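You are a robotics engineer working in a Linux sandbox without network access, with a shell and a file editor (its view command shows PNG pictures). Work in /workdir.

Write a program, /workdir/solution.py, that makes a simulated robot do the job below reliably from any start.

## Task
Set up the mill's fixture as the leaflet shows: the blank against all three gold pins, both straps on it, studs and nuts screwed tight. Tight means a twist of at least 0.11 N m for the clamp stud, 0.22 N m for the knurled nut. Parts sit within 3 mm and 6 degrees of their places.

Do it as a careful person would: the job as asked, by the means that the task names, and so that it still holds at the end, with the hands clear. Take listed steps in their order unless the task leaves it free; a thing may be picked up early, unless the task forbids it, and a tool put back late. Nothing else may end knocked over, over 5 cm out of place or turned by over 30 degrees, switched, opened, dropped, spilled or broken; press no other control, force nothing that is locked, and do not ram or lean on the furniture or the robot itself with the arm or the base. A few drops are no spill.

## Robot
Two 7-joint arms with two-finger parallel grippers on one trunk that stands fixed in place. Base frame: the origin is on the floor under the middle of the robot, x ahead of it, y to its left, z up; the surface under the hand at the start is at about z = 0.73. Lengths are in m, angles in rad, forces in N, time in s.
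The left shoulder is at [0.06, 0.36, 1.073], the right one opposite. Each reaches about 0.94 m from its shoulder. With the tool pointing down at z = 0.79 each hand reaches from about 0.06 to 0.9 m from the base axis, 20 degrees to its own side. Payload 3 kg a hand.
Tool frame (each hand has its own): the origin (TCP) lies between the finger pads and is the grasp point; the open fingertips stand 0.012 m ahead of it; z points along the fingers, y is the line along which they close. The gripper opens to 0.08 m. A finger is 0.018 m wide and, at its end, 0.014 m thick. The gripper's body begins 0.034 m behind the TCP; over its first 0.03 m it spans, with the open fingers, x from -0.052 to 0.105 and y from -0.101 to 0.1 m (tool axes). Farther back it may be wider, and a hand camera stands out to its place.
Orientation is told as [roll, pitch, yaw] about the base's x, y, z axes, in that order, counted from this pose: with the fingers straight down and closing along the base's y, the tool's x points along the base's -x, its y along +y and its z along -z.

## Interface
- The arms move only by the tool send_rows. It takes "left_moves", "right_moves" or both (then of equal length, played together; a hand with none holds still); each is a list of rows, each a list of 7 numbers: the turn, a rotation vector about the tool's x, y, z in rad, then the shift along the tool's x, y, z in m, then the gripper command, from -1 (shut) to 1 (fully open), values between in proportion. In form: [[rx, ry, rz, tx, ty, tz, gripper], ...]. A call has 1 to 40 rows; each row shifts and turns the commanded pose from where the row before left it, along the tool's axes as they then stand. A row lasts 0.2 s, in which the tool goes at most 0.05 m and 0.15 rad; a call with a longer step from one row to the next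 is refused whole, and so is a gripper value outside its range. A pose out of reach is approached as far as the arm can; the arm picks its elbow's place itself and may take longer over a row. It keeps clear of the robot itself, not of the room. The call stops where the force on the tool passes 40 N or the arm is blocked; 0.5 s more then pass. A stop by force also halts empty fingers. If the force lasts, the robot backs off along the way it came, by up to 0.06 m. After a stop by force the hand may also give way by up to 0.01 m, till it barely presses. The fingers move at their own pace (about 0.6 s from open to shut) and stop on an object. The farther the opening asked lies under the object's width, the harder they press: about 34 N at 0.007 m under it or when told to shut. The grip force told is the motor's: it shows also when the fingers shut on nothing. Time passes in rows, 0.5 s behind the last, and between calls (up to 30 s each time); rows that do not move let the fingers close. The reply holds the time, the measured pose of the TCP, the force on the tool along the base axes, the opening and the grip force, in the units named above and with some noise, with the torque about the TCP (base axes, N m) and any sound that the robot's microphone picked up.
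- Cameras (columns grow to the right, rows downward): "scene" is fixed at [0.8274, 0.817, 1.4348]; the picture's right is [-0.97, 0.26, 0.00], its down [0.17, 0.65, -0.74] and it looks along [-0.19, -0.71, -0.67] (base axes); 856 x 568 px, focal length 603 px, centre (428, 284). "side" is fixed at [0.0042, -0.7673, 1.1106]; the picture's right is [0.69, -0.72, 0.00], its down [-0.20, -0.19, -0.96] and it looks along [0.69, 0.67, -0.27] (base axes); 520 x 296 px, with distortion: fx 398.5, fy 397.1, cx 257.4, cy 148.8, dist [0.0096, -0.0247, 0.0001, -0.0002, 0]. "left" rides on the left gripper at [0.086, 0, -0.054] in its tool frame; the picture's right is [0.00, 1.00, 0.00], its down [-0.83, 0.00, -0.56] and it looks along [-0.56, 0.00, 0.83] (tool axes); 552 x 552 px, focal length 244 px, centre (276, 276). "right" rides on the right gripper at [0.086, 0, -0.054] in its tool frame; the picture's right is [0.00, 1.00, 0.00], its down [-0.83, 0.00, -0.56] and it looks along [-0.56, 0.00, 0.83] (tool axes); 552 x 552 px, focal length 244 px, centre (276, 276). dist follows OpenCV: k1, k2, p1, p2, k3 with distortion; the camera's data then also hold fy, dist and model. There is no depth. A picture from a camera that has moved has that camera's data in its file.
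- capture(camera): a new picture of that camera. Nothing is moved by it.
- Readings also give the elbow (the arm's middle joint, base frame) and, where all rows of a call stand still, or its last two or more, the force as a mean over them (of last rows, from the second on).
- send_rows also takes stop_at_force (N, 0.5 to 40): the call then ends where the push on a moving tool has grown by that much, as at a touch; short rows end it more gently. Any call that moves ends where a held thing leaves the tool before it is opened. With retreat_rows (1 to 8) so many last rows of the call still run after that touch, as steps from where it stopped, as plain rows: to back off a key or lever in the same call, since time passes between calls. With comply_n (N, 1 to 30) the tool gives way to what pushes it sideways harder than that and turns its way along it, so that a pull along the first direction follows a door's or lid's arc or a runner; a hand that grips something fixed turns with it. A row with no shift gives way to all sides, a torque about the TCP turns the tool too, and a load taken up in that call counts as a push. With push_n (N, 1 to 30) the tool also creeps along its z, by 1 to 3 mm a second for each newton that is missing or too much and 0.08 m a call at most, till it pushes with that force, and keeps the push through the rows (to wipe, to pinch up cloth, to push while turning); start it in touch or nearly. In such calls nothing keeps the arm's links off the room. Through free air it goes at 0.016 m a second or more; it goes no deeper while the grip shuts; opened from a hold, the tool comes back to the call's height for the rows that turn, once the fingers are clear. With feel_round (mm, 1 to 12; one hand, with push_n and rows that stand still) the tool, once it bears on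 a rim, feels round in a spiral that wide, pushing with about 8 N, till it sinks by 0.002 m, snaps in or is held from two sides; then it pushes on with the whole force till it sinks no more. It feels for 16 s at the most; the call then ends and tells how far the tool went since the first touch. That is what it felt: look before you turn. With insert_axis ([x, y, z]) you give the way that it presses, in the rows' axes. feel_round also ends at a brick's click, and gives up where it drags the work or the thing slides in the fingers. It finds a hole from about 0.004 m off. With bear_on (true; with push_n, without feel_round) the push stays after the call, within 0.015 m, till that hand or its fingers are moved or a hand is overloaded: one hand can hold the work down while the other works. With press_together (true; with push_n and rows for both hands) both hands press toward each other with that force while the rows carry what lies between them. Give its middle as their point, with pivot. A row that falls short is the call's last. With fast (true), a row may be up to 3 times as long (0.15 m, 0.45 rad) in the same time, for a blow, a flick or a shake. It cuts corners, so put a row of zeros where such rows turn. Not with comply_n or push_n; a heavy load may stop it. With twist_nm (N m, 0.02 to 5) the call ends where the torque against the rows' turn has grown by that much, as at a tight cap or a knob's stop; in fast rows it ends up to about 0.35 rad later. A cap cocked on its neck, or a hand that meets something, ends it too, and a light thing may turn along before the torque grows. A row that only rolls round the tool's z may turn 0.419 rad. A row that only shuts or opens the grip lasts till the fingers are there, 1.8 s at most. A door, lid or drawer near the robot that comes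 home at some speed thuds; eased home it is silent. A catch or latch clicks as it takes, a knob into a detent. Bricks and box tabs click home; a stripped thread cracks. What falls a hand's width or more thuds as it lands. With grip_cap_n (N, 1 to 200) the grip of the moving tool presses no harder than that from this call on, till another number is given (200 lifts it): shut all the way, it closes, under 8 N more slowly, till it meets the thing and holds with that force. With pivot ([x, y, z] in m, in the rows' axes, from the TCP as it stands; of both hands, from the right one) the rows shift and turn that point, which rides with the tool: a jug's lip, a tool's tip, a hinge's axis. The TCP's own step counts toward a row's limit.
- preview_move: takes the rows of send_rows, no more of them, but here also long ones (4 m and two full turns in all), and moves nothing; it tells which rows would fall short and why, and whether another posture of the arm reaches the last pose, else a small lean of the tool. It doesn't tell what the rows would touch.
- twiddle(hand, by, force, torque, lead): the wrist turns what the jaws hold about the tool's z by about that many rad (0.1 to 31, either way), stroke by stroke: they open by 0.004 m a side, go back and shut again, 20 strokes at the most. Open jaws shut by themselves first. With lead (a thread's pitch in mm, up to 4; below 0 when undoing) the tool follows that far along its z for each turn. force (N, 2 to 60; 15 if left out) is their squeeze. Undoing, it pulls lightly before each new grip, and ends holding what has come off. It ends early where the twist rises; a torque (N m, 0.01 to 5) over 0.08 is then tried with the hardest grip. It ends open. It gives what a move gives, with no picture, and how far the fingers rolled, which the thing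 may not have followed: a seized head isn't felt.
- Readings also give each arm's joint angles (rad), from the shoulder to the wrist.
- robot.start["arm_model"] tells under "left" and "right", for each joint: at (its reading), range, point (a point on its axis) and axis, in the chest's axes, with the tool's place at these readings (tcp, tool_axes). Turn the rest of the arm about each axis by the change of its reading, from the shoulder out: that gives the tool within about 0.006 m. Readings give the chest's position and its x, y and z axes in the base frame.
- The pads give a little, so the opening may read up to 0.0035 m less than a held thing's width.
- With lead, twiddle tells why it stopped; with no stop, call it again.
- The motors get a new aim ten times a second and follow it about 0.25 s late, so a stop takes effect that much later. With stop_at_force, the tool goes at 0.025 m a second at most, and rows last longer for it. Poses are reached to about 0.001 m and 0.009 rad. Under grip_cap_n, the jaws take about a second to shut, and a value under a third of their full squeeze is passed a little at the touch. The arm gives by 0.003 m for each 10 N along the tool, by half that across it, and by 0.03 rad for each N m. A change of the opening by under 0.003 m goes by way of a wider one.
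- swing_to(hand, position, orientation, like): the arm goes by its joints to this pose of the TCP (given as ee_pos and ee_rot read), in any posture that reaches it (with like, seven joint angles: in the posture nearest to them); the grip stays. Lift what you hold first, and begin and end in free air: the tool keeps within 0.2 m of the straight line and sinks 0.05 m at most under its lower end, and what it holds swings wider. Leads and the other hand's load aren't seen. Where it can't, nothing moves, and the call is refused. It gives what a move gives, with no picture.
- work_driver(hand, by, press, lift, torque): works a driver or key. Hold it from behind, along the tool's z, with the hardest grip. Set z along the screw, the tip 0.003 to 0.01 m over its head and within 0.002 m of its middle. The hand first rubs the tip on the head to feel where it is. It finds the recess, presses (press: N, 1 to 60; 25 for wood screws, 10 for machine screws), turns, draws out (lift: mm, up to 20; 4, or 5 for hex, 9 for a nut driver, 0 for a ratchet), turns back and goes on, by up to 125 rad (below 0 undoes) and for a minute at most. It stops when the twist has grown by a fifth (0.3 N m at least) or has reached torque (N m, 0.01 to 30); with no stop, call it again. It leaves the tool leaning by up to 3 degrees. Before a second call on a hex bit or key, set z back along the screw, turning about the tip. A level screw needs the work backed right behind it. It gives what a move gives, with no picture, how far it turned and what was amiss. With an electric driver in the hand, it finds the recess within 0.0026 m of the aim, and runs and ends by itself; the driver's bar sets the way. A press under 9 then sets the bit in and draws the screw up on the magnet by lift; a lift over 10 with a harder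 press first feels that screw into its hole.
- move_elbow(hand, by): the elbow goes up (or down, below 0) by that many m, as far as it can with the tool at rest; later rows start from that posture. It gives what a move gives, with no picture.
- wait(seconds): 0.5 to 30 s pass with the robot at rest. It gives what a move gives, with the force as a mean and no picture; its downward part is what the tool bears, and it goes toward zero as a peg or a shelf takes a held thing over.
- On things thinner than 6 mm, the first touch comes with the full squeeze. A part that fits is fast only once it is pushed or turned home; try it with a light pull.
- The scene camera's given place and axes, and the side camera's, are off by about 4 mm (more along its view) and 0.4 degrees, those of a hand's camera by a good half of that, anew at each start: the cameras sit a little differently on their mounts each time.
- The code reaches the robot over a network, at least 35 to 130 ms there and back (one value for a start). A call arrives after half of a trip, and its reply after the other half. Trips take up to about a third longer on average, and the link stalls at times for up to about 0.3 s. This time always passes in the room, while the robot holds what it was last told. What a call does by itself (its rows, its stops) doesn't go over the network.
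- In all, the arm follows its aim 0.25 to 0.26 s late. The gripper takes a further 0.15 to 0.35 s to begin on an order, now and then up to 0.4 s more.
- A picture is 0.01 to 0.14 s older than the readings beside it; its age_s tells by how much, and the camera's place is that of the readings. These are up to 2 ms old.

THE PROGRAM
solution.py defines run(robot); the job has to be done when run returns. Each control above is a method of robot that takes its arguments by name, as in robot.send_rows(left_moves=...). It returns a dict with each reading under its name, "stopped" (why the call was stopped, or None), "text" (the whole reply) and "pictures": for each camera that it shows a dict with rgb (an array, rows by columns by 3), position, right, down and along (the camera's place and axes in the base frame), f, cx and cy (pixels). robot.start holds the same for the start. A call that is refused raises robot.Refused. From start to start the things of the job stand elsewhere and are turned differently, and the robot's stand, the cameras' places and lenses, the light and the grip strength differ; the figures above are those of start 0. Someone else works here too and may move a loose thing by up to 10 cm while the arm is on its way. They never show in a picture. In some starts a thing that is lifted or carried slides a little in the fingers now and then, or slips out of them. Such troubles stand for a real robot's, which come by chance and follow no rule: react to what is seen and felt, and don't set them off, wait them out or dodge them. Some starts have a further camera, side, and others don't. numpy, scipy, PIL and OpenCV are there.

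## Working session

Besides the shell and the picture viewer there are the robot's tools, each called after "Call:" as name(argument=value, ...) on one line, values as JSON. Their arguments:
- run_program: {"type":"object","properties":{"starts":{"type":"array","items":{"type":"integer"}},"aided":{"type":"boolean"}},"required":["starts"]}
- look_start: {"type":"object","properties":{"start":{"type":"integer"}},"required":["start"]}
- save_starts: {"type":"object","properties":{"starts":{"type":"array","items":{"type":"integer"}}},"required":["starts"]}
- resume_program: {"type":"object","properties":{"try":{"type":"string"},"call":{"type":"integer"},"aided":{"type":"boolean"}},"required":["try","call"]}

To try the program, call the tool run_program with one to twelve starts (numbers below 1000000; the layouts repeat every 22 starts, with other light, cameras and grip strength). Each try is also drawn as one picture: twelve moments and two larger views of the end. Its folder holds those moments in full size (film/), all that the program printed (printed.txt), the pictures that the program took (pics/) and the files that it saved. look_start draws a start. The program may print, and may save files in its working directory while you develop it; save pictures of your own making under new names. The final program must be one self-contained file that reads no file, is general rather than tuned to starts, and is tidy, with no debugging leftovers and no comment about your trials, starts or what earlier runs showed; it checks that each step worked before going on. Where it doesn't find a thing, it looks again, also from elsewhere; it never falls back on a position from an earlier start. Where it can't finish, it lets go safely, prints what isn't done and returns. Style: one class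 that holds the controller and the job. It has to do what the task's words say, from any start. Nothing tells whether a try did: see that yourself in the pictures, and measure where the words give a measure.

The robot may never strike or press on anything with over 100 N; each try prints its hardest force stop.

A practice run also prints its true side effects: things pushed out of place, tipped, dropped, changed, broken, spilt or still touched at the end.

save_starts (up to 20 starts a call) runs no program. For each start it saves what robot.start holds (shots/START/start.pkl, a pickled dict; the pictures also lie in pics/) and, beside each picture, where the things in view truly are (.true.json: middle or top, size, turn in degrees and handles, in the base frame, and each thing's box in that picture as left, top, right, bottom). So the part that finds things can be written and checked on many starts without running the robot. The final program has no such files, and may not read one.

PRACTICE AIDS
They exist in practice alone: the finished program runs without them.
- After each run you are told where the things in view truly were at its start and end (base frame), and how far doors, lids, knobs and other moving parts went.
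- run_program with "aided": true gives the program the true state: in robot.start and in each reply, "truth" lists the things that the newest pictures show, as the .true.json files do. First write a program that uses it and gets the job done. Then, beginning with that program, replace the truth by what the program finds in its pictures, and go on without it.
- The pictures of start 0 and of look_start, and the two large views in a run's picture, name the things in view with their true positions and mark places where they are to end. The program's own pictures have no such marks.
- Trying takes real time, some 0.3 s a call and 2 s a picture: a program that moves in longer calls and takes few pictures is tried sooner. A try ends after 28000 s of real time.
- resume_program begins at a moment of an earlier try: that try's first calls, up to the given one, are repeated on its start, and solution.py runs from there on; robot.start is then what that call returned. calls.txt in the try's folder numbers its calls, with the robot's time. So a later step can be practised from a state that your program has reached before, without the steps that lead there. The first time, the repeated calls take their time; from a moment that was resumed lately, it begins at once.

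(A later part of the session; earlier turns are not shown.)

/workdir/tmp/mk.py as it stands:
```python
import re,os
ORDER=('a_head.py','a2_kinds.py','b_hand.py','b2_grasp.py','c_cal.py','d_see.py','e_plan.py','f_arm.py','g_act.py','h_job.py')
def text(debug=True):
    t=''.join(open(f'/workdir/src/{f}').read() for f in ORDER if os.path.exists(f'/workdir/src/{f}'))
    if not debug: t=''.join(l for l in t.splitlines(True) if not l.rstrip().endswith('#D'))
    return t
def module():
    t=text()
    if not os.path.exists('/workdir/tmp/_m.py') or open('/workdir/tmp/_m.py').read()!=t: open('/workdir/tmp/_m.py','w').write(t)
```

```bash
cd /workdir; cat src/e_plan* src/f_arm*
```

```text
    def posture(self, hand, tools):
        """How the arm stands, elbow up, at each tool pose; the risk is infinite where it cannot."""
        x, z = tools[:, :3, 0], tools[:, :3, 2]
        flange = tools[:, :3, 3] - 0.207 * z - self.shoulder[hand]
        forearm = unit(flange) - 0.4 * UP
        for _ in range(4):
            outward = unit(forearm - z * (forearm * z).sum(1, keepdims=True))
            wrist = flange - 0.088 * outward
            span = np.linalg.norm(wrist, axis=1, keepdims=True)
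            dip = 0.212 + np.arccos(np.minimum((span ** 2 + 0.0476) / (0.7856 * span), 1))
            across = unit(np.cross(UP, wrist))
            forearm = (wrist * np.cos(dip) + np.cross(across, wrist) * np.sin(dip)) / span
        span, bend = span[:, 0], np.minimum((np.cross(forearm, z) * across).sum(1), (outward * forearm).sum(1))
        roll = SIDE[hand] * np.arctan2((np.cross(outward, x) * z).sum(1), -(outward * x).sum(1))
        roll = (roll - MID_ROLL + np.pi) % (2 * np.pi) - np.pi
        risk = 40 * np.maximum(span - 0.695, 0) + np.maximum(0.5 - bend, 0) + 0.2 * (roll / ROLL_SPAN) ** 6
        risk[(span > 0.713) | (span < 0.25) | (bend < 0.2) | (np.abs(roll) > ROLL_SPAN)
             | (SIDE[hand] * tools[:, 1, 3] < -0.27)] = np.inf
        return Record(risk=risk, wrist=wrist + self.shoulder[hand], forearm=forearm, aside=np.cross(outward, z),
                      roll=roll + MID_ROLL, bend=bend)

    def height_maps(self, without=None):
        """The height of everything but one part on a fine grid, a layer for each of the MARGINS."""
        heights = cv2.resize(np.maximum(self.clutter, np.float32(self.table)), None, fx=2, fy=2)
        bodies = [carry(pose, body.points) for pose, body in self.bodies(without)]
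        for points in sorted(bodies, key=lambda points: points[:, 2].max()):
            paint(heights, 2 * self.cells(points, AREA), points[:, 2].max())
        return cv2.merge([cv2.dilate(heights, disc(2 * beside / CELL)) + above for beside, above, _ in MARGINS])

    def intrusion(self, maps, poses, points):
        """How deep points that ride on each pose reach into each layer of the height maps."""
        to_grid = np.array([[0, 2, 0, -2 * AREA[2]], [2, 0, 0, -2 * AREA[0]], [0, 0, CELL, 0]]) / CELL
        rows, points = (to_grid @ poses).astype(np.float32), np.c_[points, np.ones(len(points))].astype(np.float32)
        depths = np.empty((len(poses), len(MARGINS)))
        for first in range(0, len(poses), 200):
            column, row, z = rows[first:first + 200].transpose(1, 0, 2) @ points.T
            layers = cv2.split(cv2.remap(maps, column, row, cv2.INTER_NEAREST, borderMode=cv2.BORDER_REPLICATE))
            depths[first:first + 200] = np.transpose([(layer - z).max(1) for layer in layers])
        return depths

    def arm_intrusion(self, maps, hand, tools):
        """The same for the undersides of the wrist and the forearm."""
        arm, poses = self.posture(hand, tools), np.tile(np.eye(4), (len(BOWLS), len(tools), 1, 1))
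        poses[..., :3, 3] = [arm.wrist - back * arm.forearm + left * arm.aside for back, left in BOWLS]
        return self.intrusion(maps, poses.reshape(-1, 4, 4), BOWL).reshape(len(BOWLS), len(tools), -1).max(0)

    def rate(self, station, grasps, maps):
        """For each hand and grasp: the least risk of holding a part at a station, and in which of its poses."""
        tools = station.poses @ np.array([grasp.pose for grasp in grasps])[:, None]
        tools[..., 2, 3] += station.drop
        usable = np.array([grasp.tilt <= station.tilt and grasp.offset <= station.offset for grasp in grasps])[:, None]
        usable = usable & (tools[..., 2, 2] < -0.45) & (np.abs(tools[..., 2, 1]) < 0.45)
        risks, tools = np.full((2, *usable.shape), np.inf), tools[usable]
        widths = np.array([grasp.width + 2 * station.gap for grasp in grasps])[np.nonzero(usable)[0]]
        reach = np.array([self.posture(hand, tools).risk for hand in HANDS])
        depths = np.full((2, len(tools), len(MARGINS)), np.inf)
        shifts = np.linspace(0, station.shift, int(np.ceil(np.linalg.norm(station.shift) / 0.015)) + 1)
        for width in set(widths):
            able = (widths == width) & (reach.min(0) < np.inf)
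            depths[:, able] = np.max([self.intrusion(maps, frame(shift) @ tools[able], hand_points(width))
                                      for shift in shifts], axis=0)
        for index, hand in enumerate(HANDS):
            able = (reach[index] < np.inf) & (depths[index, :, 0] <= 0)
            if able.any():
                depths[index, able] = np.maximum(depths[index, able], self.arm_intrusion(maps, hand, tools[able]))
        for missed in station.misses:
            reach += 2 * (np.abs((tools - missed) * [1, 1, 1, 20]).max((1, 2)) < 0.4)
        risks[:, usable] = (reach + 0.5 * (1 + tools[:, 2, 2]) + 3 * np.abs(tools[:, 2, 1]) + station.risk
                            + np.where(depths > 0, [margin[2] for margin in MARGINS], 0).sum(2))
        return risks.min(2), risks.argmin(2)

    def way_out(self, part, maps):
        """The shortest level shift that frees a part from what overhangs it."""
        points = carry(part.pose, part.shape.points)
        rim = shadow(points)
        if self.intrusion(maps, frame(UP * (points[:, 2].max() + 4 * MM))[None], rim)[0, 0] < 0:
            return np.zeros(3)
        shifts = np.vstack([circle(length, 0) for length in range(3, 100, 3)])
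        poses = np.array([frame(shift + UP * (points[:, 2].min() + 5 * MM)) for shift in shifts])
        free = self.intrusion(maps, poses, rim)[:, 1] < 0
        return shifts[free.argmax()] * free.any()

    def free_spots(self, part):
        """Places on the table, within reach of both hands if possible, each with its risk."""
        bare = np.zeros(GRID, np.uint8)
        for pose, body in self.bodies(part):
            paint(bare, self.cells(carry(pose, body.points), AREA), 1)
        bare = self.bench & (1 - bare) & (self.clutter == 0)
        room = np.minimum(cv2.distanceTransform(bare, cv2.DIST_L2, 5) * CELL, 0.08)
        places = np.dstack([*np.indices(GRID) * CELL, np.zeros(GRID)]) + [AREA[0], AREA[2], self.table]
        reach = np.max([np.linalg.norm((places - shoulder)[..., :2], axis=2) for shoulder in self.shoulder.values()], 0)
        way = np.linalg.norm(places - middle_of(part), axis=2)
        risk = np.where(room > 0.025, 8 * (0.08 - room) + 3 * np.maximum(reach - 0.72, 0) + 0.3 * way, np.inf)
        spots = []
        while len(spots) < 6 and risk.min() < np.inf:
            cell = np.unravel_index(risk.argmin(), GRID)
            spots.append((places[cell], risk[cell]))
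            risk[np.linalg.norm(places - places[cell], axis=2) < 0.08] = np.inf
        return spots

    def stopovers(self, part, ways, maps):
        """Stations at which a part can be set down to be gripped anew: on the table, or in a free hole."""
        shape, stations, spots = part.shape, [], self.free_spots(part)
        for rest, falling in ways:
            on_axis = rest is UPRIGHT and not shape.folds
            spins, ground = SPINS if on_axis else shape.folds or 2, shadow(carry(resting(shape, rest), shape.points))
            for place, risk in [] if on_axis and part.name == "stud" else spots:
                turns = spun(frame(place), 1 if on_axis else 12)
                for pose in turns[self.intrusion(maps, turns, ground + 0.01 * UP)[:, 3] < 0]:
                    stations.append(station(spun(pose @ resting(shape, rest), spins), risk=risk))
                    if falling is not None:
                        stations.append(let_fall(stations[-1], poses=spun(pose @ resting(shape, falling), spins)))
            for hole in [*POSTS, BALL] if on_axis and part.name in SPIGOTS else []:
                mouth, depth = self.fixture @ frame(np.r_[hole, 0] * MM), SPIGOTS[part.name] * MM
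                if self.intrusion(maps, mouth[None], circle(5, 5))[0, 0] < 0:
                    poses = spun(shifted(mouth, -depth * UP), SPINS)
                    stations.append(station(poses, depth=depth, push=14, risk=0.8, gap=LEAVING_GAP))
                    stations.append(let_fall(stations[-1]))
        return stations

    def goal(self, name, place, yaw, depth):
        pose = self.fixture @ frame(np.multiply(place, MM), turn(z=yaw))
        return station(spun(pose, KINDS[name].folds or SPINS), final=True, depth=depth * MM, gap=LEAVING_GAP,
                       **LIMITS.get(name, {}))

    def plan(self, part, goals):
        """The first move of the surest way that takes a part to one of the goals, or None."""
        goals = goals + [let_fall(goal) for goal in goals if part.name in PEGS]
        return self.plan_with(part, goals, TAKING_GAP) or self.plan_with(part, goals, TIGHT_GAP)

    def plan_with(self, part, goals, gap):
        """Plans with more and more grips and stopovers, till the way is good enough."""
        maps, move, stations = self.height_maps(part), None, []
        source = station(spun(part.pose, part.shape.folds or SPINS), gap=gap, misses=part.misses,
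                         shift=np.zeros(3) if part.goal else self.way_out(part, maps))
        for limit, ways, good in ((0.45, None, 0.9), (np.inf, None, 2.2), (np.inf, [(UPRIGHT, None)], 5.5),
                                  (np.inf, TURNOVERS[part.name], np.inf)):
            grasps = [grasp for grasp in grasps_of(part.name) if grasp.risk < limit]
            added = [source, *goals] if ways is None else self.stopovers(part, ways, maps)
            stations = added if ways is None else stations + added
            for place in added:
                place.risks, place.turns = self.rate(place, grasps, maps)
            leaving = np.array([place.risks for place in stations])
            taking = np.array([(place.settled or place).risks for place in stations]) + [g.risk for g in grasps]
            onward = np.array([0 if place.final else np.inf for place in stations])
            for _ in range(5):
                onward[0] = np.inf
                ahead = leaving + onward[:, None, None]
                totals = taking + ahead.min(0)
                onward = np.minimum(onward, totals.min((1, 2)) + DETOUR)
            if totals[0].min() < np.inf:
                hand, grasp = np.unravel_index(totals[0].argmin(), totals[0].shape)
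                goal = stations[ahead[:, hand, grasp].argmin()]
                move = Record(part=part, hand=HANDS[hand], grasp=grasps[grasp], opening=grasps[grasp].width + 2 * gap,
                              source=source.poses[source.turns[hand, grasp]], shift=source.shift, goal=goal,
                              target=goal.poses[goal.turns[hand, grasp]], risk=totals[0].min())
                if move.risk < good:
                    break
        return move

    def plan_drag(self, part):
        """A move that drags a part to where it can be gripped, or at least has more room; else None."""
        maps, points, pinches = self.height_maps(part), carry(part.pose, part.shape.points), pinches_of(part)
        floor = (np.abs(maps[..., 0] - points[:, 2].min()) < 5 * MM) & cv2.resize(self.bench, None, fx=2, fy=2)
        room = cv2.distanceTransform(floor, cv2.DIST_L2, 5).clip(0, 40) * CELL / 2

        def risks_of(grasps, pose, **traits):
            place = station(spun(pose, 1 if grasps is pinches else part.shape.folds or SPINS), **traits)
            return self.rate(place, grasps, maps)[0] + [grasp.risk for grasp in grasps]

        order = np.argsort(risks_of(pinches, part.pose, misses=part.misses).min(0))
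        pinches, moves = [pinches[index] for index in order[:200]], []
        for shift in np.vstack([circle(length, 0, corners=16) for length in (20, 45, 80)]):
            path = sample(room, 2 * self.cells(shadow(points) + np.linspace(0, shift, 16)[:, None], AREA))
            blocked = (path == 0).sum(1)
            if blocked[-1] or blocked.max() > blocked[0]:
                continue
            risks = risks_of(pinches, part.pose, shift=shift, misses=part.misses)
            if risks.min() < np.inf:
                hand, pinch = np.unravel_index(risks.argmin(), risks.shape)
                reach = min(np.linalg.norm(points[0] + shift - shoulder) for shoulder in self.shoulder.values())
                onward = min(risks_of(grasps_of(part.name), shifted(part.pose, shift)).min(), 8)
                moves.append(Record(part=part, hand=HANDS[hand], grasp=pinches[pinch], source=part.pose, shift=shift,
                                    opening=pinches[pinch].width + 2 * TAKING_GAP,
                                    risk=risks.min() + onward - 60 * path[-1].min() + 20 * max(reach - 0.72, 0)))
        return min(moves, key=lambda move: move.risk, default=None)

    # Moving

    def tool(self, hand):
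        axes = Rotation.from_euler("xyz", self.state[f"{hand}_ee_rot"]).as_matrix() @ DOWN_POSE
        return frame(self.state[f"{hand}_ee_pos"], axes)

    def width(self, hand):
        return self.state[f"{hand}_width"] / MM

    def note(self, hand, reply, aimed=None):
        """Keeps track of the commanded pose, round which the measured one scatters."""
        self.state, doubt = reply, self.doubt[hand]
        if aimed is None or reply["stopped"]:
            self.aim[hand], doubt[:] = self.tool(hand), (20, 2)
            return
        error = np.linalg.solve(aimed, self.tool(hand))
        way = np.linalg.norm((aimed - self.aim[hand])[:3, 3])
        strayed = np.linalg.norm([error[:3, 3], rotvec(error[:3, :3])], axis=1) > (3 * MM, 0.05)
        doubt += 0.02 + np.array([doubt[1] * (8 * way) ** 2, 0]) + 20 * strayed
        trust = doubt / (doubt + 1) * (way > MM)
        doubt *= 1 - trust
        self.aim[hand] = aimed @ frame(trust[0] * error[:3, 3], turn(*trust[1] * rotvec(error[:3, :3])))

    def send(self, hand, poses, openings=None, **options):
        """Takes the tool through poses, a row for each; tells why it stopped early, if it did."""
        openings = np.broadcast_to(self.opening[hand] if openings is None else openings, len(poses)).clip(0, 80)
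        for first in range(0, max(len(poses) - 1, 1), 39):
            chain = [self.aim[hand], *poses[first:first + 40]]
            steps = [np.linalg.solve(*pair) for pair in zip(chain, chain[1:])]
            rows = [[*rotvec(step[:3, :3]), *step[:3, 3], opening / 40 - 1]
                    for step, opening in zip(steps, openings[first:])]
            reply = self.robot.send_rows(**{f"{hand}_moves": np.round(rows, 6).tolist()}, **options)
            self.note(hand, reply, None if "push_n" in options else chain[-1])
            if reply["stopped"] or np.abs(self.aim[hand] - chain[-1]).max() > 0.025:
                break
        self.opening[hand] = float(openings[-1])
        return self.state["stopped"]

    def grip(self, hand, opening, **options):
        self.send(hand, [self.aim[hand]], opening, **options)

    def crossing(self, hand, start, goal, step):
        """Poses from one to another along a straight line, on which the wrist stays bent and rolls evenly."""
        ends, poses = self.posture(hand, np.array([start, goal])), np.linspace(start, goal, 1000)
        pointing, inward = poses[:, :3, 2].copy(), unit((self.shoulder[hand] - poses[:, :3, 3]) * [1, 1, 0])
        for bow in np.arange(0, 1, 0.1):
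            z = unit(pointing + bow * inward * np.sin(np.linspace(0, np.pi, len(poses)))[:, None])
            y = unit(np.cross(z, [1, 0, 0]))
            poses[:, :3, :3] = np.stack([np.cross(y, z), y, z], axis=2)
            arm = self.posture(hand, poses)
            if arm.bend.min() > min(0.4, ends.bend.min() - 0.02):
                break
        rolls = SIDE[hand] * (arm.roll - np.linspace(*ends.roll, len(poses)))
        poses[:, :3, :3] = poses[:, :3, :3] @ Rotation.from_rotvec(rolls[:, None] * UP).as_matrix()
        change = np.diff(poses, axis=0, prepend=poses[:1])
        rows = np.cumsum(np.maximum(np.linalg.norm(change[:, :3, 3], axis=1) / step,
                                    np.linalg.norm(change[:, :3, :3], axis=(1, 2)) / np.sqrt(2) / 0.13))
        return poses[np.searchsorted(rows, np.linspace(0, rows[-1], int(rows[-1]) + 2))]

    def straight(self, hand, goal, step=0.02, **options):
        return self.send(hand, line(self.aim[hand], goal, step), **options)

    def rise(self, hand, height, **options):
        return self.straight(hand, shifted(self.aim[hand], height * UP), **options)

    def headroom(self, hand, tools, load=None):
        """How far each tool pose has to rise for the hand and its load to pass well over everything."""
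        maps = cv2.dilate(self.height_maps(load), np.ones((17, 17), np.uint8))
        points = hand_points(max(self.opening[hand], round(self.width(hand), -1)))
        if load:
            points = np.vstack([points, carry(load.held, along_edges(load.shape.points))])
        depths = np.maximum(self.intrusion(maps, tools, points), self.arm_intrusion(maps, hand, tools))
        lowest = (tools[:, 2, :3] @ points.T).min(1) + tools[:, 2, 3]
        return np.maximum(depths[:, -1] + 0.015, self.table + (0.04 if load else 0.085) - lowest)

    def travel(self, hand, goal, opening=None, load=None):
        """Rises, crosses over everything and comes down to the goal; a load is carried slowly and low."""
        if self.active not in (hand, None):
            self.park(self.active)
        self.active = hand
        if opening is not None:
            self.opening[hand] = opening
        self.raise_elbow(hand)
        start = self.aim[hand]
        way = self.crossing(hand, start, goal, 0.02 if load else 0.04)
        heights, rows = way[:, 2, 3], np.arange(len(way))
        needed = heights + self.headroom(hand, way, load)
        if load:
            needed[[0, -1]] = np.maximum(needed, heights)[[0, -1]]
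            way[:, 2, 3] = (needed - 0.025 * np.maximum(np.abs(rows - rows[:, None]) - 1, 0)).max(1)
        else:
            way[:, 2, 3] = np.maximum(heights, needed.max())
        stopped = self.send(hand, [*line(start, way[0], 0.03), *way, way[-1], *line(way[-1], goal, 0.02), goal])
        log("  travel", hand, goal[:3, 3] * 1000, "z", np.round(way[::3, 2, 3] * 1000).astype(int), "err", (self.tool(hand) - goal)[:3, 3] * 1000, rotvec(self.tool(hand)[:3, :3] @ goal[:3, :3].T) * 100, np.array(self.state[hand + "_joint angles"]))  #D
        self.raise_elbow(hand)
        return not stopped and np.abs(self.tool(hand) - goal).max() < 0.03

    def raise_elbow(self, hand):
        """Keeps the arm in the upright plane that the planning takes for granted."""
        def slant():
            return abs(np.sin(self.state[f"{hand}_joint angles"][1:3]).prod())

        if slant() > 0.35:
            self.note(hand, self.robot.move_elbow(hand=hand, by=0.3), self.aim[hand])
            log("elbow", hand, np.array(self.state[hand + "_joint angles"]))  #D
        if slant() > 0.55:
            self.unwind(hand)

    def unwind(self, hand):
        """Swings an arm high above the table into its resting posture."""
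        self.rise(hand, max(self.table + 0.3 - self.aim[hand][2, 3], 0))
        place = self.parking(hand)[:3, 3].tolist()
        self.note(hand, self.robot.swing_to(hand=hand, position=place, orientation=[0, 0, 0], like=PARKED))
        log("swung", hand, np.array(self.state[hand + "_joint angles"]))  #D

    def parking(self, hand):
        return frame((0.40, 0.50 * SIDE[hand], self.table + 0.32), DOWN_POSE)

    def park(self, hand):
        """Takes a hand out of the way."""
        self.active = None
        arrived = any(self.travel(hand, self.parking(hand)) for _ in range(2))
        if not arrived or abs(self.state[f"{hand}_joint angles"][2]) > 0.5:
            self.unwind(hand)
        self.active = None

    # Looking

    def look(self, hand):
        view = self.make_view(hand, self.robot.capture(camera=hand)["pictures"][hand], self.width(hand) * MM)
        if hand in self.gains:
            self.label(view)
            for part in self.parts:
                if "tray" in part.name and part.pose is not None:
                    self.hide(view, part.pose, part.shape.pieces[0])
        return view

    def viewpoint(self, hand, point, lean, yaw, distance):
        """A tool pose from which the hand's camera sees a point; lean and yaw count from the arm's line."""
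        toward = unit((point - self.shoulder[hand]) * [1, 1, 0])
        axes = turn(z=np.arctan2(toward[1], toward[0])) @ turn(y=-lean) @ turn(z=yaw) @ DOWN_POSE
        sight = unit(CAMERA_MOUNT[:3, 2] - 0.15 * CAMERA_MOUNT[:3, 1])
        tool = frame(point - axes @ (distance * sight + CAMERA_MOUNT[:3, 3]), axes)
        tools = np.array([shifted(tool, -back * toward) for back in np.arange(0, 0.4, 0.01)])
        tools[:, 2, 3] += np.maximum(self.headroom(hand, tools), 0)
        return tools[(self.posture(hand, tools).risk < 0.5).argmax()]

    def sweep(self, hand, yaw=0.0):
        """Pictures of the hand's half of the table."""
        views = []
        for x, pitch, y in [(0.55, 0.2, y) for y in (0.1, 0.32, 0.54)] + [(0.745, 0, y) for y in (0.54, 0.32, 0.1)]:
            axes = turn(z=yaw * SIDE[hand]) @ turn(y=pitch) @ DOWN_POSE
            self.travel(hand, frame((x, y * SIDE[hand], self.table + 0.25), axes), 80)
            views.append(self.look(hand))
        return views

    def get_bearings(self):
        """Finds the fixture, calibrates both hand cameras on it, and maps the table."""
        self.park("right")
        views = {hand: self.sweep(hand) for hand in HANDS}
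        rings = [found for hand in HANDS for view in views[hand]
                 if (found := self.gold_rings(view, self.table + PLATE_HEIGHT))]
        if not rings:
            raise RuntimeError("the fixture was not found")
        middle = np.median([found[0].mean(0) for found in rings], axis=0) - np.r_[np.mean(PINS, axis=0), 0] * MM
        for hand in reversed(HANDS):
            for lean, yaw in ((0, 0), (0.3, 0), (0, 1.3), (0.3, 1.3), (0.3, -1.3), (0, -1.3)):
                tool = self.viewpoint(hand, middle, lean, yaw, 0.21)
                self.travel(hand, shifted(tool, UP * max(middle[2] + 0.09 - tool[2, 3], 0)))
                views[hand].append(self.look(hand))
            misfit = self.calibrate(hand, views[hand])
            log("calibrated", hand, misfit, self.plate[hand][:3, 3] * 1000, self.mount[hand][:3, 3] * 1000)  #D
            if misfit > 0.7:
                raise RuntimeError(f"the {hand} camera could not be calibrated on the fixture")
        left, right = self.plate.values()
        self.fixture = frame((left[:3, 3] + right[:3, 3]) / 2, left[:3, :3])
        self.table = self.fixture[2, 3] - PLATE_HEIGHT
        for hand in HANDS:
            self.balance(hand, views[hand])
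            for view in views[hand]:
                self.label(view)
        views = views["left"] + views["right"]
        self.map_table(views)
        self.search(self.parts, views)
        self.map_clutter(views)
```

```bash
cd /workdir; cat src/g_act*
```

```text
    # Finding a part again

    def survey(self, point, distance):
        """Pictures of a point from three sides."""
        reach = {hand: np.linalg.norm(point - self.shoulder[hand]) - 0.1 * (hand == self.active) for hand in HANDS}
        hand, views = min(reach, key=reach.get), []
        for yaw in (1.3, 0, -1.3):
            self.travel(hand, self.viewpoint(hand, point, 0, yaw, distance), 80)
            views.append(self.look(hand))
            keep_view("survey", views[-1])  #D
        return views

    def inspect(self, part, point, radius, distance):
        """Looks for a part round a point, and for those of its neighbours that are no longer where they were."""
        views = self.survey(point, distance)
        strays = [(other, other.pose) for other in self.loose() if other is not part and other.pose is not None
                  and np.linalg.norm(middle_of(other) - point) < 0.1
                  and self.match(views, other.shape, other.pose) < LIKELY]
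        part.pose, part.score = None, 0
        self.search([part], views, self.area_round(point, radius), thorough=True)
        log("inspect", part.name, point * 1000, radius, "->", part.score, *describe(part), "strays", [o.name for o, _ in strays])  #D
        for other, pose in strays:
            other.pose, other.score, other.inspected = None, 0, False
            self.search([other], views, self.area_round(point, 0.14), thorough=True)
            log("stray", other.name, other.score, *describe(other))  #D
            if other.score < CLEAR:
                other.pose = pose

    def area_round(self, point, radius):
        corners = np.round(self.cells(point + [[-radius], [radius]], AREA)[:, ::-1]).clip(0, GRID)
        return (corners * CELL + [AREA[0], AREA[2]]).T.ravel()

    def find(self, part, point):
        """Finds a part and its exact pose: near a point, else round about, else anywhere on the table."""
        for attempt in range(4):
            if point is not None:
                self.inspect(part, point, 0.035, 0.17)
                if part.score > CLEAR - 0.02 * attempt:
                    part.inspected = True
                    return
            if attempt == 0 and point is not None:
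                self.inspect(part, point, 0.16, 0.28)
            elif attempt < 3:
                self.search_table(part, (0, 0.9, -0.9)[attempt])
            point = None if part.pose is None else middle_of(part)
        raise RuntimeError(f"a {part.name} cannot be found")

    def search_table(self, part, yaw):
        hands = sorted(HANDS, key=lambda hand: hand != self.active)
        views = [view for hand in hands for view in self.sweep(hand, yaw)]
        part.pose, part.score = None, 0
        self.search([part], views, thorough=True)

    # Taking and leaving

    def grab(self, move, force=200):
        """Comes down over a part that is seen to be there and shuts the fingers; tells whether they hold it."""
        hand, part, grasp, opening = move.hand, move.part, move.grasp, move.opening
        if not self.travel(hand, shifted(move.source @ grasp.pose, HOVER * UP), opening):
            return False
        view = self.look(hand)
        turns = part.shape.folds or abs(move.source[2, 2]) < 0.9
        seen = self.fit([view], part.shape, move.source, (0.004, 0.004, 1e-5, 1e-4, 1e-4, 0.1 if turns else 1e-4),
                        (7, 4, 2, 1.5))
        score, agrees = self.match([view], part.shape, seen), apart(part.shape, seen, move.source) < 4 * MM
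        keep_view("hover_" + part.name, view, name_=part.name, prior=move.source, pose=seen)  #D
        log("hover", part.name, "score", score, "moved", (seen - move.source)[:3, 3] * 1000, apart(part.shape, seen, move.source) * 1000)  #D
        if score < 0.15 or not (part.inspected or agrees and score > LIKELY):
            return False
        part.pose = seen if agrees else move.source
        tool = part.pose @ grasp.pose
        self.straight(hand, shifted(tool, (HOVER - 0.012) * UP))
        touched = self.straight(hand, tool, stop_at_force=4)
        log("down", (self.tool(hand) - tool)[:3, 3] * 1000, self.state[hand + "_ft_force"])  #D
        if self.tool(hand)[2, 3] - tool[2, 3] < 3 * MM:
            if touched:
                self.rise(hand, 0.7 * MM)
            self.grip(hand, 0, grip_cap_n=force)
            log("gripped", self.width(hand), grasp.width, self.state[hand + "_ft_force"], self.state[hand + "_finger_force"])  #D
            if self.holds(hand) and (grasp.rough or self.grips_as_planned(move)):
                part.held = np.linalg.solve(self.tool(hand), part.pose)
                part.held[1, 3] -= carry(part.held, part.shape.middle)[1]
                return True
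        self.let_go(hand, opening)
        return False

    def take(self, move):
        """Grips a part and lifts it; tells whether it is in the hand."""
        hand = move.hand
        if not self.grab(move):
            return False
        if move.shift.any():
            self.rise(hand, 2 * MM)
            self.straight(hand, shifted(self.aim[hand], move.shift), stop_at_force=15)
        if not self.rise(hand, 0.03, stop_at_force=15) and self.holds(hand):
            log("lifted", self.width(hand), self.state[hand + "_ft_force"])  #D
            self.carrying = move
            return True
        self.let_go(hand, move.opening)
        return False

    def holds(self, hand):
        return 3 < self.width(hand) and self.opening[hand] == 0

    def grips_as_planned(self, move):
        return -3.5 < self.width(move.hand) - move.grasp.width < 1.5

    def let_go(self, hand, opening):
        self.grip(hand, opening, grip_cap_n=200)
        self.carrying = None
        self.rise(hand, HOVER, stop_at_force=15)

    def check_hold(self, move):
        """Measures how the part sits between the fingers; tells whether that is still as it was gripped."""
        part, view, tool = move.part, self.look(move.hand), self.tool(move.hand)
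        pose = self.track([view], part.shape, tool @ part.held, tool[:3, [2, 0, 1]], sink=0.2 * MM, trust=0.2)
        held = np.linalg.solve(tool, pose)
        slide = np.linalg.norm(carry(held, part.shape.middle) - carry(part.held, part.shape.middle))
        twist = np.linalg.norm(rotvec(held[:3, :3] @ part.held[:3, :3].T))
        keep_view("held_" + part.name, view, name_=part.name, prior=tool @ part.held, pose=pose, tool=tool)  #D
        log("held", part.name, "edges", self.edge_match([view], part.shape, tool @ part.held)[0], self.edge_match([view], part.shape, pose)[0], "shift", (carry(held, part.shape.middle) - carry(part.held, part.shape.middle)) * 1000, "turn", np.degrees(twist), "w", self.width(move.hand), "SLID" * int(slide > 2.5 * MM or twist > 0.07))  #D
        part.held = held
        return slide < 2.5 * MM and twist < 0.07 and self.grips_as_planned(move)

    def leave(self, move):
        """Brings the held part to its goal and lets go of it there; tells whether it got there."""
        hand, part, goal = move.hand, move.part, move.goal
        target = self.as_seen(hand, shifted(move.target, goal.shift))
        thread = goal.final and SCREWS.get(part.name)
        if thread:
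            target = self.wound_back(hand, target @ np.linalg.inv(part.held), target) @ part.held
        allowed = goal.depth + 4 * MM if thread else goal.drop + 3 * MM if goal.depth else np.inf

        def tool_at(height):
            return shifted(target, height * UP) @ np.linalg.inv(part.held)

        def short():
            return (self.tool(hand) @ part.held - target)[2, 3]

        for attempt in range(3):
            if not self.travel(hand, tool_at(goal.depth + 0.025), load=part) or not self.holds(hand):
                return False
            if not self.check_hold(move) and goal.final:
                return False
            self.straight(hand, tool_at(goal.depth + 0.013))
            self.straight(hand, tool_at(goal.depth + 0.006))
            self.straight(hand, tool_at(goal.drop or -6 * MM), stop_at_force=goal.push)
            log("touch", short() * 1000, (self.tool(hand) - tool_at(0))[:2, 3] * 1000, self.state[hand + "_ft_force"])  #D
            if self.holds(hand) and (short() > allowed or thread and attempt):
                self.send(hand, [self.aim[hand]] * 2, push_n=max(goal.push, 8), feel_round=3,
                          insert_axis=(-self.aim[hand][2, :3]).tolist())
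                log("felt", short() * 1000, (self.tool(hand) - tool_at(0))[:2, 3] * 1000, self.state[hand + "_ft_force"])  #D
                if part.name == "strap" and short() < allowed:
                    self.straight(hand, tool_at(2 * MM), 2 * MM, stop_at_force=15)
                    self.straight(hand, tool_at(-MM), stop_at_force=10)
                    log("squared", short() * 1000, (self.tool(hand) - tool_at(0))[:2, 3] * 1000, self.state[hand + "_ft_force"])  #D
            if not self.holds(hand):
                return False
            if short() < allowed and (not thread or self.start_thread(hand, target)):
                break
            self.rise(hand, goal.depth + 0.02 - short(), stop_at_force=15)
        else:
            return False
        if goal.drop and short() < goal.drop - 2 * MM:
            self.rise(hand, goal.drop - 2 * MM - short())
        self.seat(move, target)
        return True

    def seat(self, move, target):
        """Screws down or beds the held part if it needs that, and lets go of it."""
        hand, part, opening = move.hand, move.part, move.grasp.width + 2 * move.goal.gap
        if move.goal.final and part.name in SCREWS:
            self.carrying, opening = None, SCREWS[part.name].width + 2 * TAKING_GAP
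            self.screw_home(move, target)
            self.tighten(hand, part.name, target)
        elif move.goal.final and part.name == "blank":
            self.bed_blank(hand)
        part.pose = move.target
        self.let_go(hand, opening)

    def set_down(self, move):
        """Leaves the held part in the open, or else where it came from."""
        part, maps, side = move.part, self.height_maps(move.part), HANDS.index(move.hand)
        choices = [(5, move.source, station([move.source], shift=move.shift))]
        for place in self.stopovers(part, [(rest, None) for rest in part.shape.rests[:2]], maps):
            risks, turns = self.rate(place, [move.grasp], maps)
            choices.append((risks[side, 0], place.poses[turns[side, 0]], place))
        _, target, goal = min(choices, key=lambda choice: choice[0])
        log("SET DOWN", part.name, target[:3, 3] * 1000)  #D
        return self.leave(Record(**vars(move) | dict(goal=goal, target=target)))

    def drag_clear(self, part):
        """Pinches a part that cannot be taken where it lies, and drags it into the open."""
        move = self.plan_drag(part)
        log("DRAG", part.name, move and (move.hand, move.risk, move.grasp.width, move.shift * 1000))  #D
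        if not move:
            raise RuntimeError(f"no grip takes a {part.name} to its place")
        if self.grab(move, force=12):
            self.straight(move.hand, shifted(self.aim[move.hand], move.shift + MM * UP), 0.005, stop_at_force=10)
            part.pose = self.tool(move.hand) @ part.held
            self.let_go(move.hand, move.opening)
        else:
            part.misses.append(move.source @ move.grasp.pose)
        self.find(part, middle_of(part))

    # Screwing and bedding

    def wound_back(self, hand, tool, axis):
        """A tool pose turned back about an upright axis, as far as the wrist goes."""
        angle = ROLL_SPAN + SIDE[hand] * (MID_ROLL - self.posture(hand, tool[None]).roll[0])
        return swung(tool, axis[:3, 3], angle * UP)

    def start_thread(self, hand, axis):
        """Turns a stud or nut under a light push; tells whether it then stands a light pull."""
        poses = [swung(self.aim[hand], axis[:3, 3], -angle * UP) for angle in np.linspace(0, 2 * ROLL_SPAN, 39)[1:]]
        self.send(hand, poses, push_n=6, twist_nm=0.15)
        brief(self, hand, "started")  #D
        if not self.holds(hand):
            return False
        stopped = self.straight(hand, shifted(self.aim[hand], 8 * MM * UP), 2 * MM, stop_at_force=8)
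        brief(self, hand, "pulled")  #D
        return (stopped or self.state[f"{hand}_ft_force"][2] < -5) and self.holds(hand)

    def wind_back(self, hand, axis, height, opening):
        """Opens the fingers, rolls the wrist back for a whole stroke and centres the hand on an axis."""
        start = self.wound_back(hand, frame(axis[:3, 3] + height * UP, DOWN_POSE), axis)
        start = start @ frame(axes=turn(z=ROLL_SPAN - STROKE / 2))
        turned = (rotvec(start[:3, :3].T @ self.aim[hand][:3, :3])[2] + 0.1) % (2 * np.pi) - 0.1
        self.grip(hand, opening)
        self.straight(hand, start @ frame(axes=turn(z=turned)))
        self.send(hand, [self.aim[hand] @ frame(axes=turn(z=-angle)) for angle in np.linspace(0, turned, 16)[1:]])

    def screw_home(self, move, axis):
        """Runs a started stud or nut down with a grip that slips at the seat."""
        hand, thread = move.hand, SCREWS[move.part.name]
        height = (self.tool(hand) @ move.part.held - axis)[2, 3]
        while height > -LEAD:
            self.wind_back(hand, axis, max(height, 0) + move.grasp.pose[2, 3], move.opening)
            self.grip(hand, 0, grip_cap_n=thread.clutch)
            stroke = [self.aim[hand] @ frame(UP * LEAD * angle / (2 * np.pi), turn(z=angle))
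                      for angle in np.linspace(0, STROKE, 15)[1:]]
            stopped = self.send(hand, stroke, twist_nm=0.09)
            brief(self, hand, "stroke %.1f" % (height * 1000))  #D
            height -= LEAD * STROKE / (2 * np.pi)
            if stopped and height < LEAD:
                break

    def tighten(self, hand, name, axis):
        """Tightens a stud or nut by its knurl."""
        thread = SCREWS[name]
        self.wind_back(hand, axis, (self.aim[hand] - axis)[2, 3], thread.width + 2 * TAKING_GAP)
        if self.rise(hand, thread.knurl - (self.aim[hand] - axis)[2, 3], stop_at_force=4):
            self.rise(hand, MM)
        for torque in thread.torques:
            self.grip(hand, 0, grip_cap_n=200)
            brief(self, hand, "knurl")  #D
            if abs(self.width(hand) - thread.width) > 4:
                break
            self.note(hand, self.robot.twiddle(hand=hand, by=6, force=30, torque=torque, lead=LEAD / MM))
            if "torque" in (self.state["stopped"] or ""):
                return
        self.let_go(hand, thread.width + 2 * TAKING_GAP)
        raise RuntimeError(f"a {name} does not come tight")

    def bed_blank(self, hand):
        """Slides the held blank till the pins stop it, then eases off so that they stand upright against it."""
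        axes, stops = self.plate[hand][:3, :3], np.zeros(3)
        for index, way in enumerate(axes.T[:2]):
            self.straight(hand, shifted(self.aim[hand], 10 * MM * way), 0.8 * MM, stop_at_force=5)
            stops[index] = self.tool(hand)[:3, 3] @ way - PIN_PLAY[index]
            brief(self, hand, "slid")  #D
            self.straight(hand, shifted(self.aim[hand], -1.8 * MM * way))
        for _ in range(10):
            tool = self.tool(hand)
            error = axes @ ((stops - tool[:3, 3] @ axes) * [1, 1, 0])
            askew = np.arctan(axes[:, 1] @ tool[:3, 1] / (axes[:, 0] @ tool[:3, 1]))
            log("creep", error * 1000, askew * 1000)  #D
            if np.linalg.norm(error) < 0.2 * MM and abs(askew) < 0.003:
                break
            step = error * min(1, 0.4 * MM / (np.linalg.norm(error) + 1e-9))
            self.send(hand, [shifted(swung(self.aim[hand], tool[:3, 3], -np.clip(askew, -0.004, 0.004) * UP), step)])

    # Checking

    def as_seen(self, hand, pose):
        """A pose near the fixture, as one hand measures it."""
        return self.plate[hand] @ np.linalg.solve(self.fixture, pose)

    def locate(self, part, views):
        """The pose of a part that is seen in or just over its place, else None."""
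        hand, shape = views[0].hand, part.shape
        place = self.as_seen(hand, min(part.goal.poses, key=lambda pose: apart(shape, pose, part.pose)))
        if part.name in SHIFTABLE:
            fits = [self.track(views, shape, place)]
        else:
            fits = [self.fit(views, shape, shifted(place, height * UP), (0.0007, 0.0007, 0.003, 1e-4, 1e-4, 1e-4))
                    for height in (0, 0.5 * part.goal.depth, part.goal.depth)]
        scores = [self.edge_match(views, shape, pose)[0] - 0.05 * (pose is not fits[0]) for pose in fits]
        seen = fits[np.argmax(scores)]
        keep_view("placed_" + part.name, views[-1], name_=part.name, prior=place, pose=seen)  #D
        log("placed", part.name, len(views), "edges", np.array(scores), "off", (seen - place)[:3, 3] * 1000, np.degrees(rotvec(seen[:3, :3] @ place[:3, :3].T)[2]))  #D
        return self.fixture @ np.linalg.solve(self.plate[hand], seen) if max(scores) > 0.33 else None

    def sits_right(self, part, pose):
        if part.name == "blank":
            pins = carry(np.linalg.solve(pose, self.fixture), np.c_[PINS, np.zeros(3)] * MM) / MM
            gaps = (np.abs(pins[:, :2]) - (60, 25)).max(1) - 8
            log("gaps", gaps)  #D
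            return gaps.max() < 0.4 and np.linalg.norm((pose - self.fixture)[:2, 3]) < 2.8 * MM
        place = min(part.goal.poses, key=lambda place: apart(part.shape, place, pose))
        twist = np.linalg.norm(rotvec(pose[:3, :3] @ place[:3, :3].T))
        return np.linalg.norm((pose - place)[:3, 3]) < 2.2 * MM and twist < 0.055

    def confirm(self, part, views=None):
        """Makes sure by sight that a part sits in its place; else sets it right, or notes it as loose."""
        seen, goal = views and self.locate(part, views), part.goal
        for _ in range(4):
            if seen is None or not self.sits_right(part, seen):
                seen = self.locate(part, self.survey(middle_of(part), 0.18))
            if seen is not None and self.sits_right(part, seen):
                return
            if seen is None or part.name in PEGS:
                self.find(part, middle_of(part))
            else:
                part.pose, part.inspected = seen, True
            distance = np.linalg.norm((part.pose - goal.poses[0])[:3, 3])
            if not (part.name in SHIFTABLE and distance < 0.012 or part.name in SCREWS and seen is not None):
                part.goal = None
                return
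            self.reseat(part)
        raise RuntimeError(f"a {part.name} does not stay in its place")

    def reseat(self, part):
        """Without lifting it, shifts the blank or a strap back to its place, or screws a stud or nut on down."""
        move = self.plan(part, [part.goal])
        log("RESEAT", part.name, move and move.goal.final)  #D
        if move and move.goal.final and self.grab(move):
            target = self.as_seen(move.hand, move.target)
            if part.name in SHIFTABLE:
                tool = shifted(target, move.goal.shift / 2) @ np.linalg.inv(part.held)
                self.straight(move.hand, tool, 2 * MM, stop_at_force=12)
            self.seat(move, target)

    def review(self, names):
        """Checks that the parts of these sorts have kept their places."""
        views = self.survey(self.fixture[:3, 3] + 0.045 * UP, 0.2)
        for part in self.parts:
            if part.name in names:
                self.confirm(part, views)
```

```bash
cd /workdir; cat src/h_job*; cat tmp/t49.py; cat tmp/off.py; cat tmp/L; ls runs | tail -30; df -h /workdir | tail -1
```

```text
    # The job

    def loose(self):
        return [part for part in self.parts if part.shape.faces and part.goal is None]

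    def carry_out(self, move):
        """Takes a part to the move's goal, and finds it again if that goes wrong."""
        hand, part = move.hand, move.part
        log("MOVE", part.name, hand, "final" if move.goal.final else "relay", "risk", move.risk, "grasp", move.grasp.risk, move.grasp.width, move.grasp.pose[:3, 3] * 1000, "tilts", np.degrees(np.arccos([-(pose @ move.grasp.pose)[2, 2] for pose in (move.source, move.target)])), "from", move.source[:3, 3] * 1000, "to", move.target[:3, 3] * 1000, "shift", move.shift * 1000)  #D
        if not self.take(move):
            part.misses.append(move.source @ move.grasp.pose)
            self.find(part, middle_of(part))
            return
        part.inspected, part.score = False, 1
        arrived = self.leave(move)
        if not arrived and self.holds(hand) and self.set_down(move):
            self.find(part, middle_of(part))
            return
        if not arrived:
            log("LOST", part.name)  #D
            part.pose = self.tool(hand) @ part.held
            self.let_go(hand, move.opening)
        if move.goal.final and np.linalg.norm((part.pose - move.target)[:2, 3]) < 0.03:
            part.goal = move.goal
            self.confirm(part, [self.look(hand)] if arrived and part.name != "blank" else None)
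        elif not arrived:
            self.find(part, middle_of(part) * [1, 1, 0] + (self.table + 0.03) * UP)

    def due(self):
        """The sort of part that the leaflet asks for next, or None."""
        loose = {part.name for part in self.loose()}
        return next((name for name, *_ in STEPS if name in loose), None)

    def advance(self, name):
        """Makes one move with a loose part of this sort, the hardest to handle first."""
        loose = [part for part in self.loose() if part.name == name]
        for part in loose:
            if part.pose is None:
                self.find(part, None)
            elif not part.inspected and (part.score < CLEAR or part.pose[2, 2] < 0.999):
                self.find(part, middle_of(part))
        goals = [self.goal(*step) for step in STEPS if step[0] == name]
        free = [goal for goal in goals
                if not any(part.goal and np.array_equal(part.goal.poses, goal.poses) for part in self.parts)]
        moves = [move for part in loose if (move := self.plan(part, free))]
        if moves:
            self.carry_out(max(moves, key=lambda move: move.risk))
        elif not loose[0].inspected:
            self.find(loose[0], middle_of(loose[0]))
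        else:
            self.drag_clear(loose[0])

    def assemble(self):
        """Follows the leaflet step by step, and goes back to a step that turns out not to have held."""
        tries = {name: 8 + 6 * shape.count for name, shape in KINDS.items()}
        while True:
            checkpoint(self)  #D
            if self.due() in REVIEWS:
                self.review(REVIEWS[self.due()])
            name = self.due()
            if name is None:
                return
            if tries[name] == 0:
                raise RuntimeError(f"a {name} does not go into its place")
            tries[name] -= 1
            self.advance(name)

    def work(self):
        try:
            resumed(self)  #D
            self.get_bearings()
            for p in self.parts: log(p.name, *describe(p), p.score)  #D
            self.assemble()
            print("The fixture is set up.")
            log("DONE")  #D
        except (RuntimeError, self.robot.Refused) as trouble:
            log("TROUBLE", trouble)  #D
            loose = ", ".join(part.name for part in self.loose()) or "nothing"
            print(f"Not finished: {trouble}. Still loose: {loose}.")
        with contextlib.suppress(self.robot.Refused):
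            if self.carrying:
                self.set_down(self.carrying)
            if self.active:
                self.park(self.active)


def run(robot):
    cv2.setNumThreads(1)
    job = FixtureJob(robot)
    attach(job)  #D
    job.work()
from off import *
import v as V, g
np.set_printoptions(precision=2,suppress=True,linewidth=200)
def views_at(run,call):
    R=f'/workdir/runs/{run}/'
    j=load([f for f in sorted(glob.glob(R+'*_cp.z')) if int(f.split('/')[-1][:4])<=call-6][-1])
    fs=[f for f in sorted(glob.glob(R+'*_survey.pkl')) if int(f.split('/')[-1][:4])<=call][-3:]
    views=[V.getview(f)[0] for f in fs]
    for v in views:
        j.label(v)
        for part in j.parts:
            if 'tray' in part.name and part.pose is not None: j.hide(v,part.pose,part.shape.pieces[0])
    return j,views
def redo(run,call,name,point,radius=.035):
    j,views=views_at(run,call); point=np.array(point)*MM
    loose=[q for q in j.loose() if q.name==name]
    moved=max(loose,key=lambda q:0)  # any
    for q in loose: q.pose=None
    j.search([moved],views,j.area_round(point,radius),thorough=True)
    return j,views,moved
if __name__=='__main__':
  ims=[]
  for a in (('024_start44',81,'stud',(696,384,760)),('024_start46',273,'button',(716,238,739)),('024_start54',170,'stud',(678,353,760))):
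    j,views,p=redo(*a); print(a,p.score,describe(p))
    if p.pose is None: p.pose=frame(np.array(a[3])*MM-p.shape.middle)
    print([round(j.edge_match([v],p.shape,p.pose)[0],2) for v in views],[round(j.match([v],p.shape,p.pose),2) for v in views])
    for v in views: ims.append(V.draw(v,p.shape,[(p.pose,(0,255,0))],330))
  g.grid(ims,3)
import sys,pickle,cv2,numpy as np,zlib,glob,time; sys.path.insert(0,'/workdir/tmp')
import mk; mk.module()
from _m import *
def load(fn):
    j=FixtureJob.__new__(FixtureJob); j.shoulder={h:np.array([.06,.36*SIDE[h],1.073]) for h in HANDS}
    j.parts=[Record(name=name,shape=shape) for name,shape in KINDS.items() for _ in range(shape.count)]
    restore(j,fn); return j
def tilt(T): return np.degrees(np.arccos(-T[2,2]))
def show(pl):
    return None if pl is None else f"{pl.part.name}{'' if pl.goal.final else '>RELAY'}:{pl.hand[0]} {pl.risk:.1f}/{pl.grasp.risk:.1f} w{pl.grasp.width} t{tilt(pl.source@pl.grasp.pose):.0f}/{tilt(pl.target@pl.grasp.pose):.0f}"
def mapimg(j,without=None,c=None,r=.15,size=560):
    m=j.height_maps(without)[...,0]; im=cv2.applyColorMap(np.clip((m-j.table)/.12*255,0,255).astype(np.uint8),cv2.COLORMAP_TURBO)
    if without is not None and without.pose is not None:
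        for b in without.shape.pieces: paint(im,2*j.cells(carry(without.pose,b.points),AREA),(255,255,255))
    if c is not None:
        u=2*j.cells(np.array(c),AREA); k=int(2*r/CELL); im=cv2.resize(cv2.getRectSubPix(im,(2*k,2*k),tuple(map(float,u))),(size,size),interpolation=cv2.INTER_NEAREST)
    return np.ascontiguousarray(im[::-1,::-1])
#!/bin/bash
# L run [from-pattern] : condensed log
grep -v -E "  travel|\.\. send_rows \{'(stop_at_force|twist_nm)[^}]*\} \| stopped in row [0-9]+ \([a-z]+ hand\): the (force on the tool changed|torque grew)" /workdir/runs/$1/log.txt | awk '{ $3=""; $4=""; print }' | sed -E 's/stopped in row.*(changed by|grew by).*/STOP/; s/  +/ /g' | sed -n "/${2:-.}/,\$p" | cut -c1-${W:-170}
022_start16
022_start17
022_start19
022_start4
022_start5
022_start8
023_start12
023_start13
023_start15
023_start18
023_start20
023_start22
023_start23
023_start24
023_start25
023_start28
023_start43
023_start7
024_start44
024_start45
024_start46
024_start47
024_start48
024_start49
024_start50
024_start51
024_start52
024_start54
024_start55
024_start97
/dev/vda        252G  6.8G   75G   9% /
```

```bash
cd /workdir; ls runs/024_start45 | grep -v -E "_cp.z|survey|hover|held|placed" ; ls runs/024_start45/pics | head -8; ls runs/024_start45/pics | wc -l; cat runs/024_start45/pics/$(ls runs/024_start45/pics | grep json | sed -n 6p); echo; cat tmp/v.py; cat tmp/t5.py; cat tmp/ed.py; cat tmp/build.py; cat tmp/mk.py
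```

```text
calls.txt
film
film.png
log.txt
pics
printed.txt
solution.py
000_left.json
000_left.png
000_right.json
000_right.png
000_scene.json
000_scene.png
000_side.json
000_side.png
178
{"position": [0.4768, 0.3194, 1.0492], "right": [0.0031, 1.0, -0.0002], "down": [0.9218, -0.0027, 0.3876], "along": [0.3876, -0.0014, -0.9218], "f": 243.6, "cx": 276.0, "cy": 276.0, "age_s": 0.055}
"""v.py file.pkl ... : overlays prior (red) and fitted (green) outlines"""
import sys,pickle,cv2,numpy as np; sys.path.insert(0,'/workdir/tmp')
import mk; mk.module()
from _m import *
import g
J=FixtureJob.__new__(FixtureJob)
def getview(f):
    d=pickle.load(open(f,'rb')); v=Record(**d['view']); v.rgb=np.ascontiguousarray(cv2.imread(f[:-4]+'.png')[:,:,::-1]); J.mask_hand(v); v.field=edge_field(v.rgb); return v,d
def draw(v,shape,poses,size=420,r=None,text=''):
    pose=poses[-1][0]; px=project(v,carry(pose,shape.points))[0]; u0=(px.max(0)+px.min(0))/2; r=r or int(max(np.ptp(px,axis=0).max()*.65,45)); k=size/(2*r)
    im=cv2.resize(cv2.getRectSubPix(v.rgb,(2*r,2*r),tuple(map(float,u0)))[:,:,::-1],(size,size),interpolation=cv2.INTER_CUBIC)
    for po,co in poses:
        pts,n,c,w=outline(v,shape,po,3); px=project(v,pts)[0]; vis=sample(v.cover,px[None],outside=255)[0]<255
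        for q,ok in zip((px-(u0-(r-.5))+.5)*k-.5,vis):
            if ok: cv2.circle(im,(int(q[0]*16),int(q[1]*16)),16,co,-1,cv2.LINE_AA,4)
    im=np.ascontiguousarray(im[::-1,::-1]); cv2.putText(im,text,(3,14),0,.45,(0,255,255)); return im
if __name__=='__main__':
    ims=[]; n=len(sys.argv)-1; size=420 if n<=8 else 300
    for f in sys.argv[1:]:
        f=f[:-4]+'.pkl'; v,d=getview(f); t=f.split('start')[-1][:-4]
        if 'pose' in d: ims.append(draw(v,KINDS[d['name_']],[(d['prior'],(0,0,255)),(d['pose'],(0,255,0))],size,text=t))
        else:
            im=cv2.resize(v.rgb[::-1,::-1,::-1],(size,size),interpolation=cv2.INTER_AREA); cv2.putText(im,t,(3,14),0,.45,(0,255,255)); ims.append(im)
    g.grid(ims,min(n,4 if n<=8 else 6))
import sys,time; from ds import *
import mk; mk.module()
from _m import *
cv2.setNumThreads(1)
np.set_printoptions(suppress=True,precision=1,linewidth=200)
cal=pickle.load(open('cal.pkl','rb'))
NM={'rest button':'button','locating pin':'pin','datum ball':'ball','setting block':'block','flat blank':'blank','heel post':'post','toe strap':'strap','thick washer':'washer','clamp stud':'stud'}
def setup(s,kinds='sc'):
    j=FixtureJob.__new__(FixtureJob); j.shoulder={h:np.array([.06,.36*SIDE[h],1.073]) for h in HANDS}; j.mount,j.plate=cal[s]; j.gains={}; j.debug={}
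    j.plate={h:frame(P[:3,3],turn(z=rotvec(P[:3,:3])[2])) for h,P in j.plate.items()}
    j.fixture=frame((j.plate['left'][:3,3]+j.plate['right'][:3,3])/2,j.plate['left'][:3,:3]); j.table=j.fixture[2,3]-PLATE_HEIGHT
    j.views=[]
    for h in HANDS:
        V=[j.make_view(h,c,r['last'][h+'_width']) for k in kinds for n in names(s,h,k) for c,r in [load(s,n)]]
        j.balance(h,V)
        for v in V: j.label(v)
        j.views+=V
    j.parts=[Record(name=n,shape=k,pose=None,score=0) for n,k in KINDS.items() for _ in range(k.count)]
    return j
def report(j,s):
    out=[];used=set()
    for t in truth(s):
        k=NM[t['name']]; c=[p for p in j.parts if p.name==k and p.pose is not None]
        if not c: out.append(f'MISSING {k}'); continue
        p=min(c,key=lambda p:np.linalg.norm(carry(p.pose,p.shape.middle)-t['centre'])); e=(carry(p.pose,p.shape.middle)-t['centre'])*1000
        tilt=np.degrees(np.arccos(np.clip(p.pose[2,2],-1,1))); dy=0
        if p.shape.folds and t['tilt']<30: 
            per=360/p.shape.folds; dy=(np.degrees(np.arctan2(p.pose[1,0],p.pose[0,0]))-t['yaw']+per/2)%per-per/2
        if np.abs(e).max()>2.5 or abs(tilt-t['tilt'])>3 or abs(dy)>3: out.append(f"{k} e{e} tilt {tilt:.0f}/{t['tilt']} dyaw {dy:.0f} s{p.score:.2f}")
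    return out
if __name__=='__main__':
  for s in map(int,sys.argv[1:]):
    t=time.time(); j=setup(s); t1=time.time(); j.map_table(j.views); j.search(j.parts,j.views); j.map_clutter(j.views)
    print(s,'%.1f %.1f'%(t1-t,time.time()-t1),' '.join(f"{k[:5]}{str(v[:KINDS[k].count]).replace('0.','').replace(' ','')}{'/%.2f'%v[KINDS[k].count] if len(v)>KINDS[k].count else ''}" for k,v in j.debug.items()))
    for l in report(j,s): print('     ',l)
    pickle.dump([(p.name,p.pose,p.score) for p in j.parts],open(f'found{s}.pkl','wb')); pickle.dump((j.bench,j.covered,j.clutter),open(f'maps{s}.pkl','wb'))
def sub(f,a,b,n=1):
    f=f if f.startswith('/') else '/workdir/src/'+f
    t=open(f).read(); assert t.count(a)==n,(f,a[:60],t.count(a)); open(f,'w').write(t.replace(a,b))
def between(f,a,b,new):
    f=f if f.startswith('/') else '/workdir/src/'+f
    t=open(f).read(); assert t.count(a)==1,(f,a,t.count(a)); i=t.index(a); j=t.index(b,i+1) if b else len(t); open(f,'w').write(t[:i]+new+t[j:])
import sys; sys.path.insert(0,'/workdir/tmp'); import mk
a=sys.argv[1] if len(sys.argv)>1 else ''
t=mk.text(a!='final')
if a and a!='final': t+=open(f'/workdir/dev/{a}.py').read()
open('/workdir/solution.py','w').write(t); compile(t,'s','exec'); print(len(t.splitlines()),'lines')
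import re,os
ORDER=('a_head.py','a2_kinds.py','b_hand.py','b2_grasp.py','c_cal.py','d_see.py','e_plan.py','f_arm.py','g_act.py','h_job.py')
def text(debug=True):
    t=''.join(open(f'/workdir/src/{f}').read() for f in ORDER if os.path.exists(f'/workdir/src/{f}'))
    if not debug: t=''.join(l for l in t.splitlines(True) if not l.rstrip().endswith('#D'))
    return t
def module():
    t=text()
    if not os.path.exists('/workdir/tmp/_m.py') or open('/workdir/tmp/_m.py').read()!=t: open('/workdir/tmp/_m.py','w').write(t)
```

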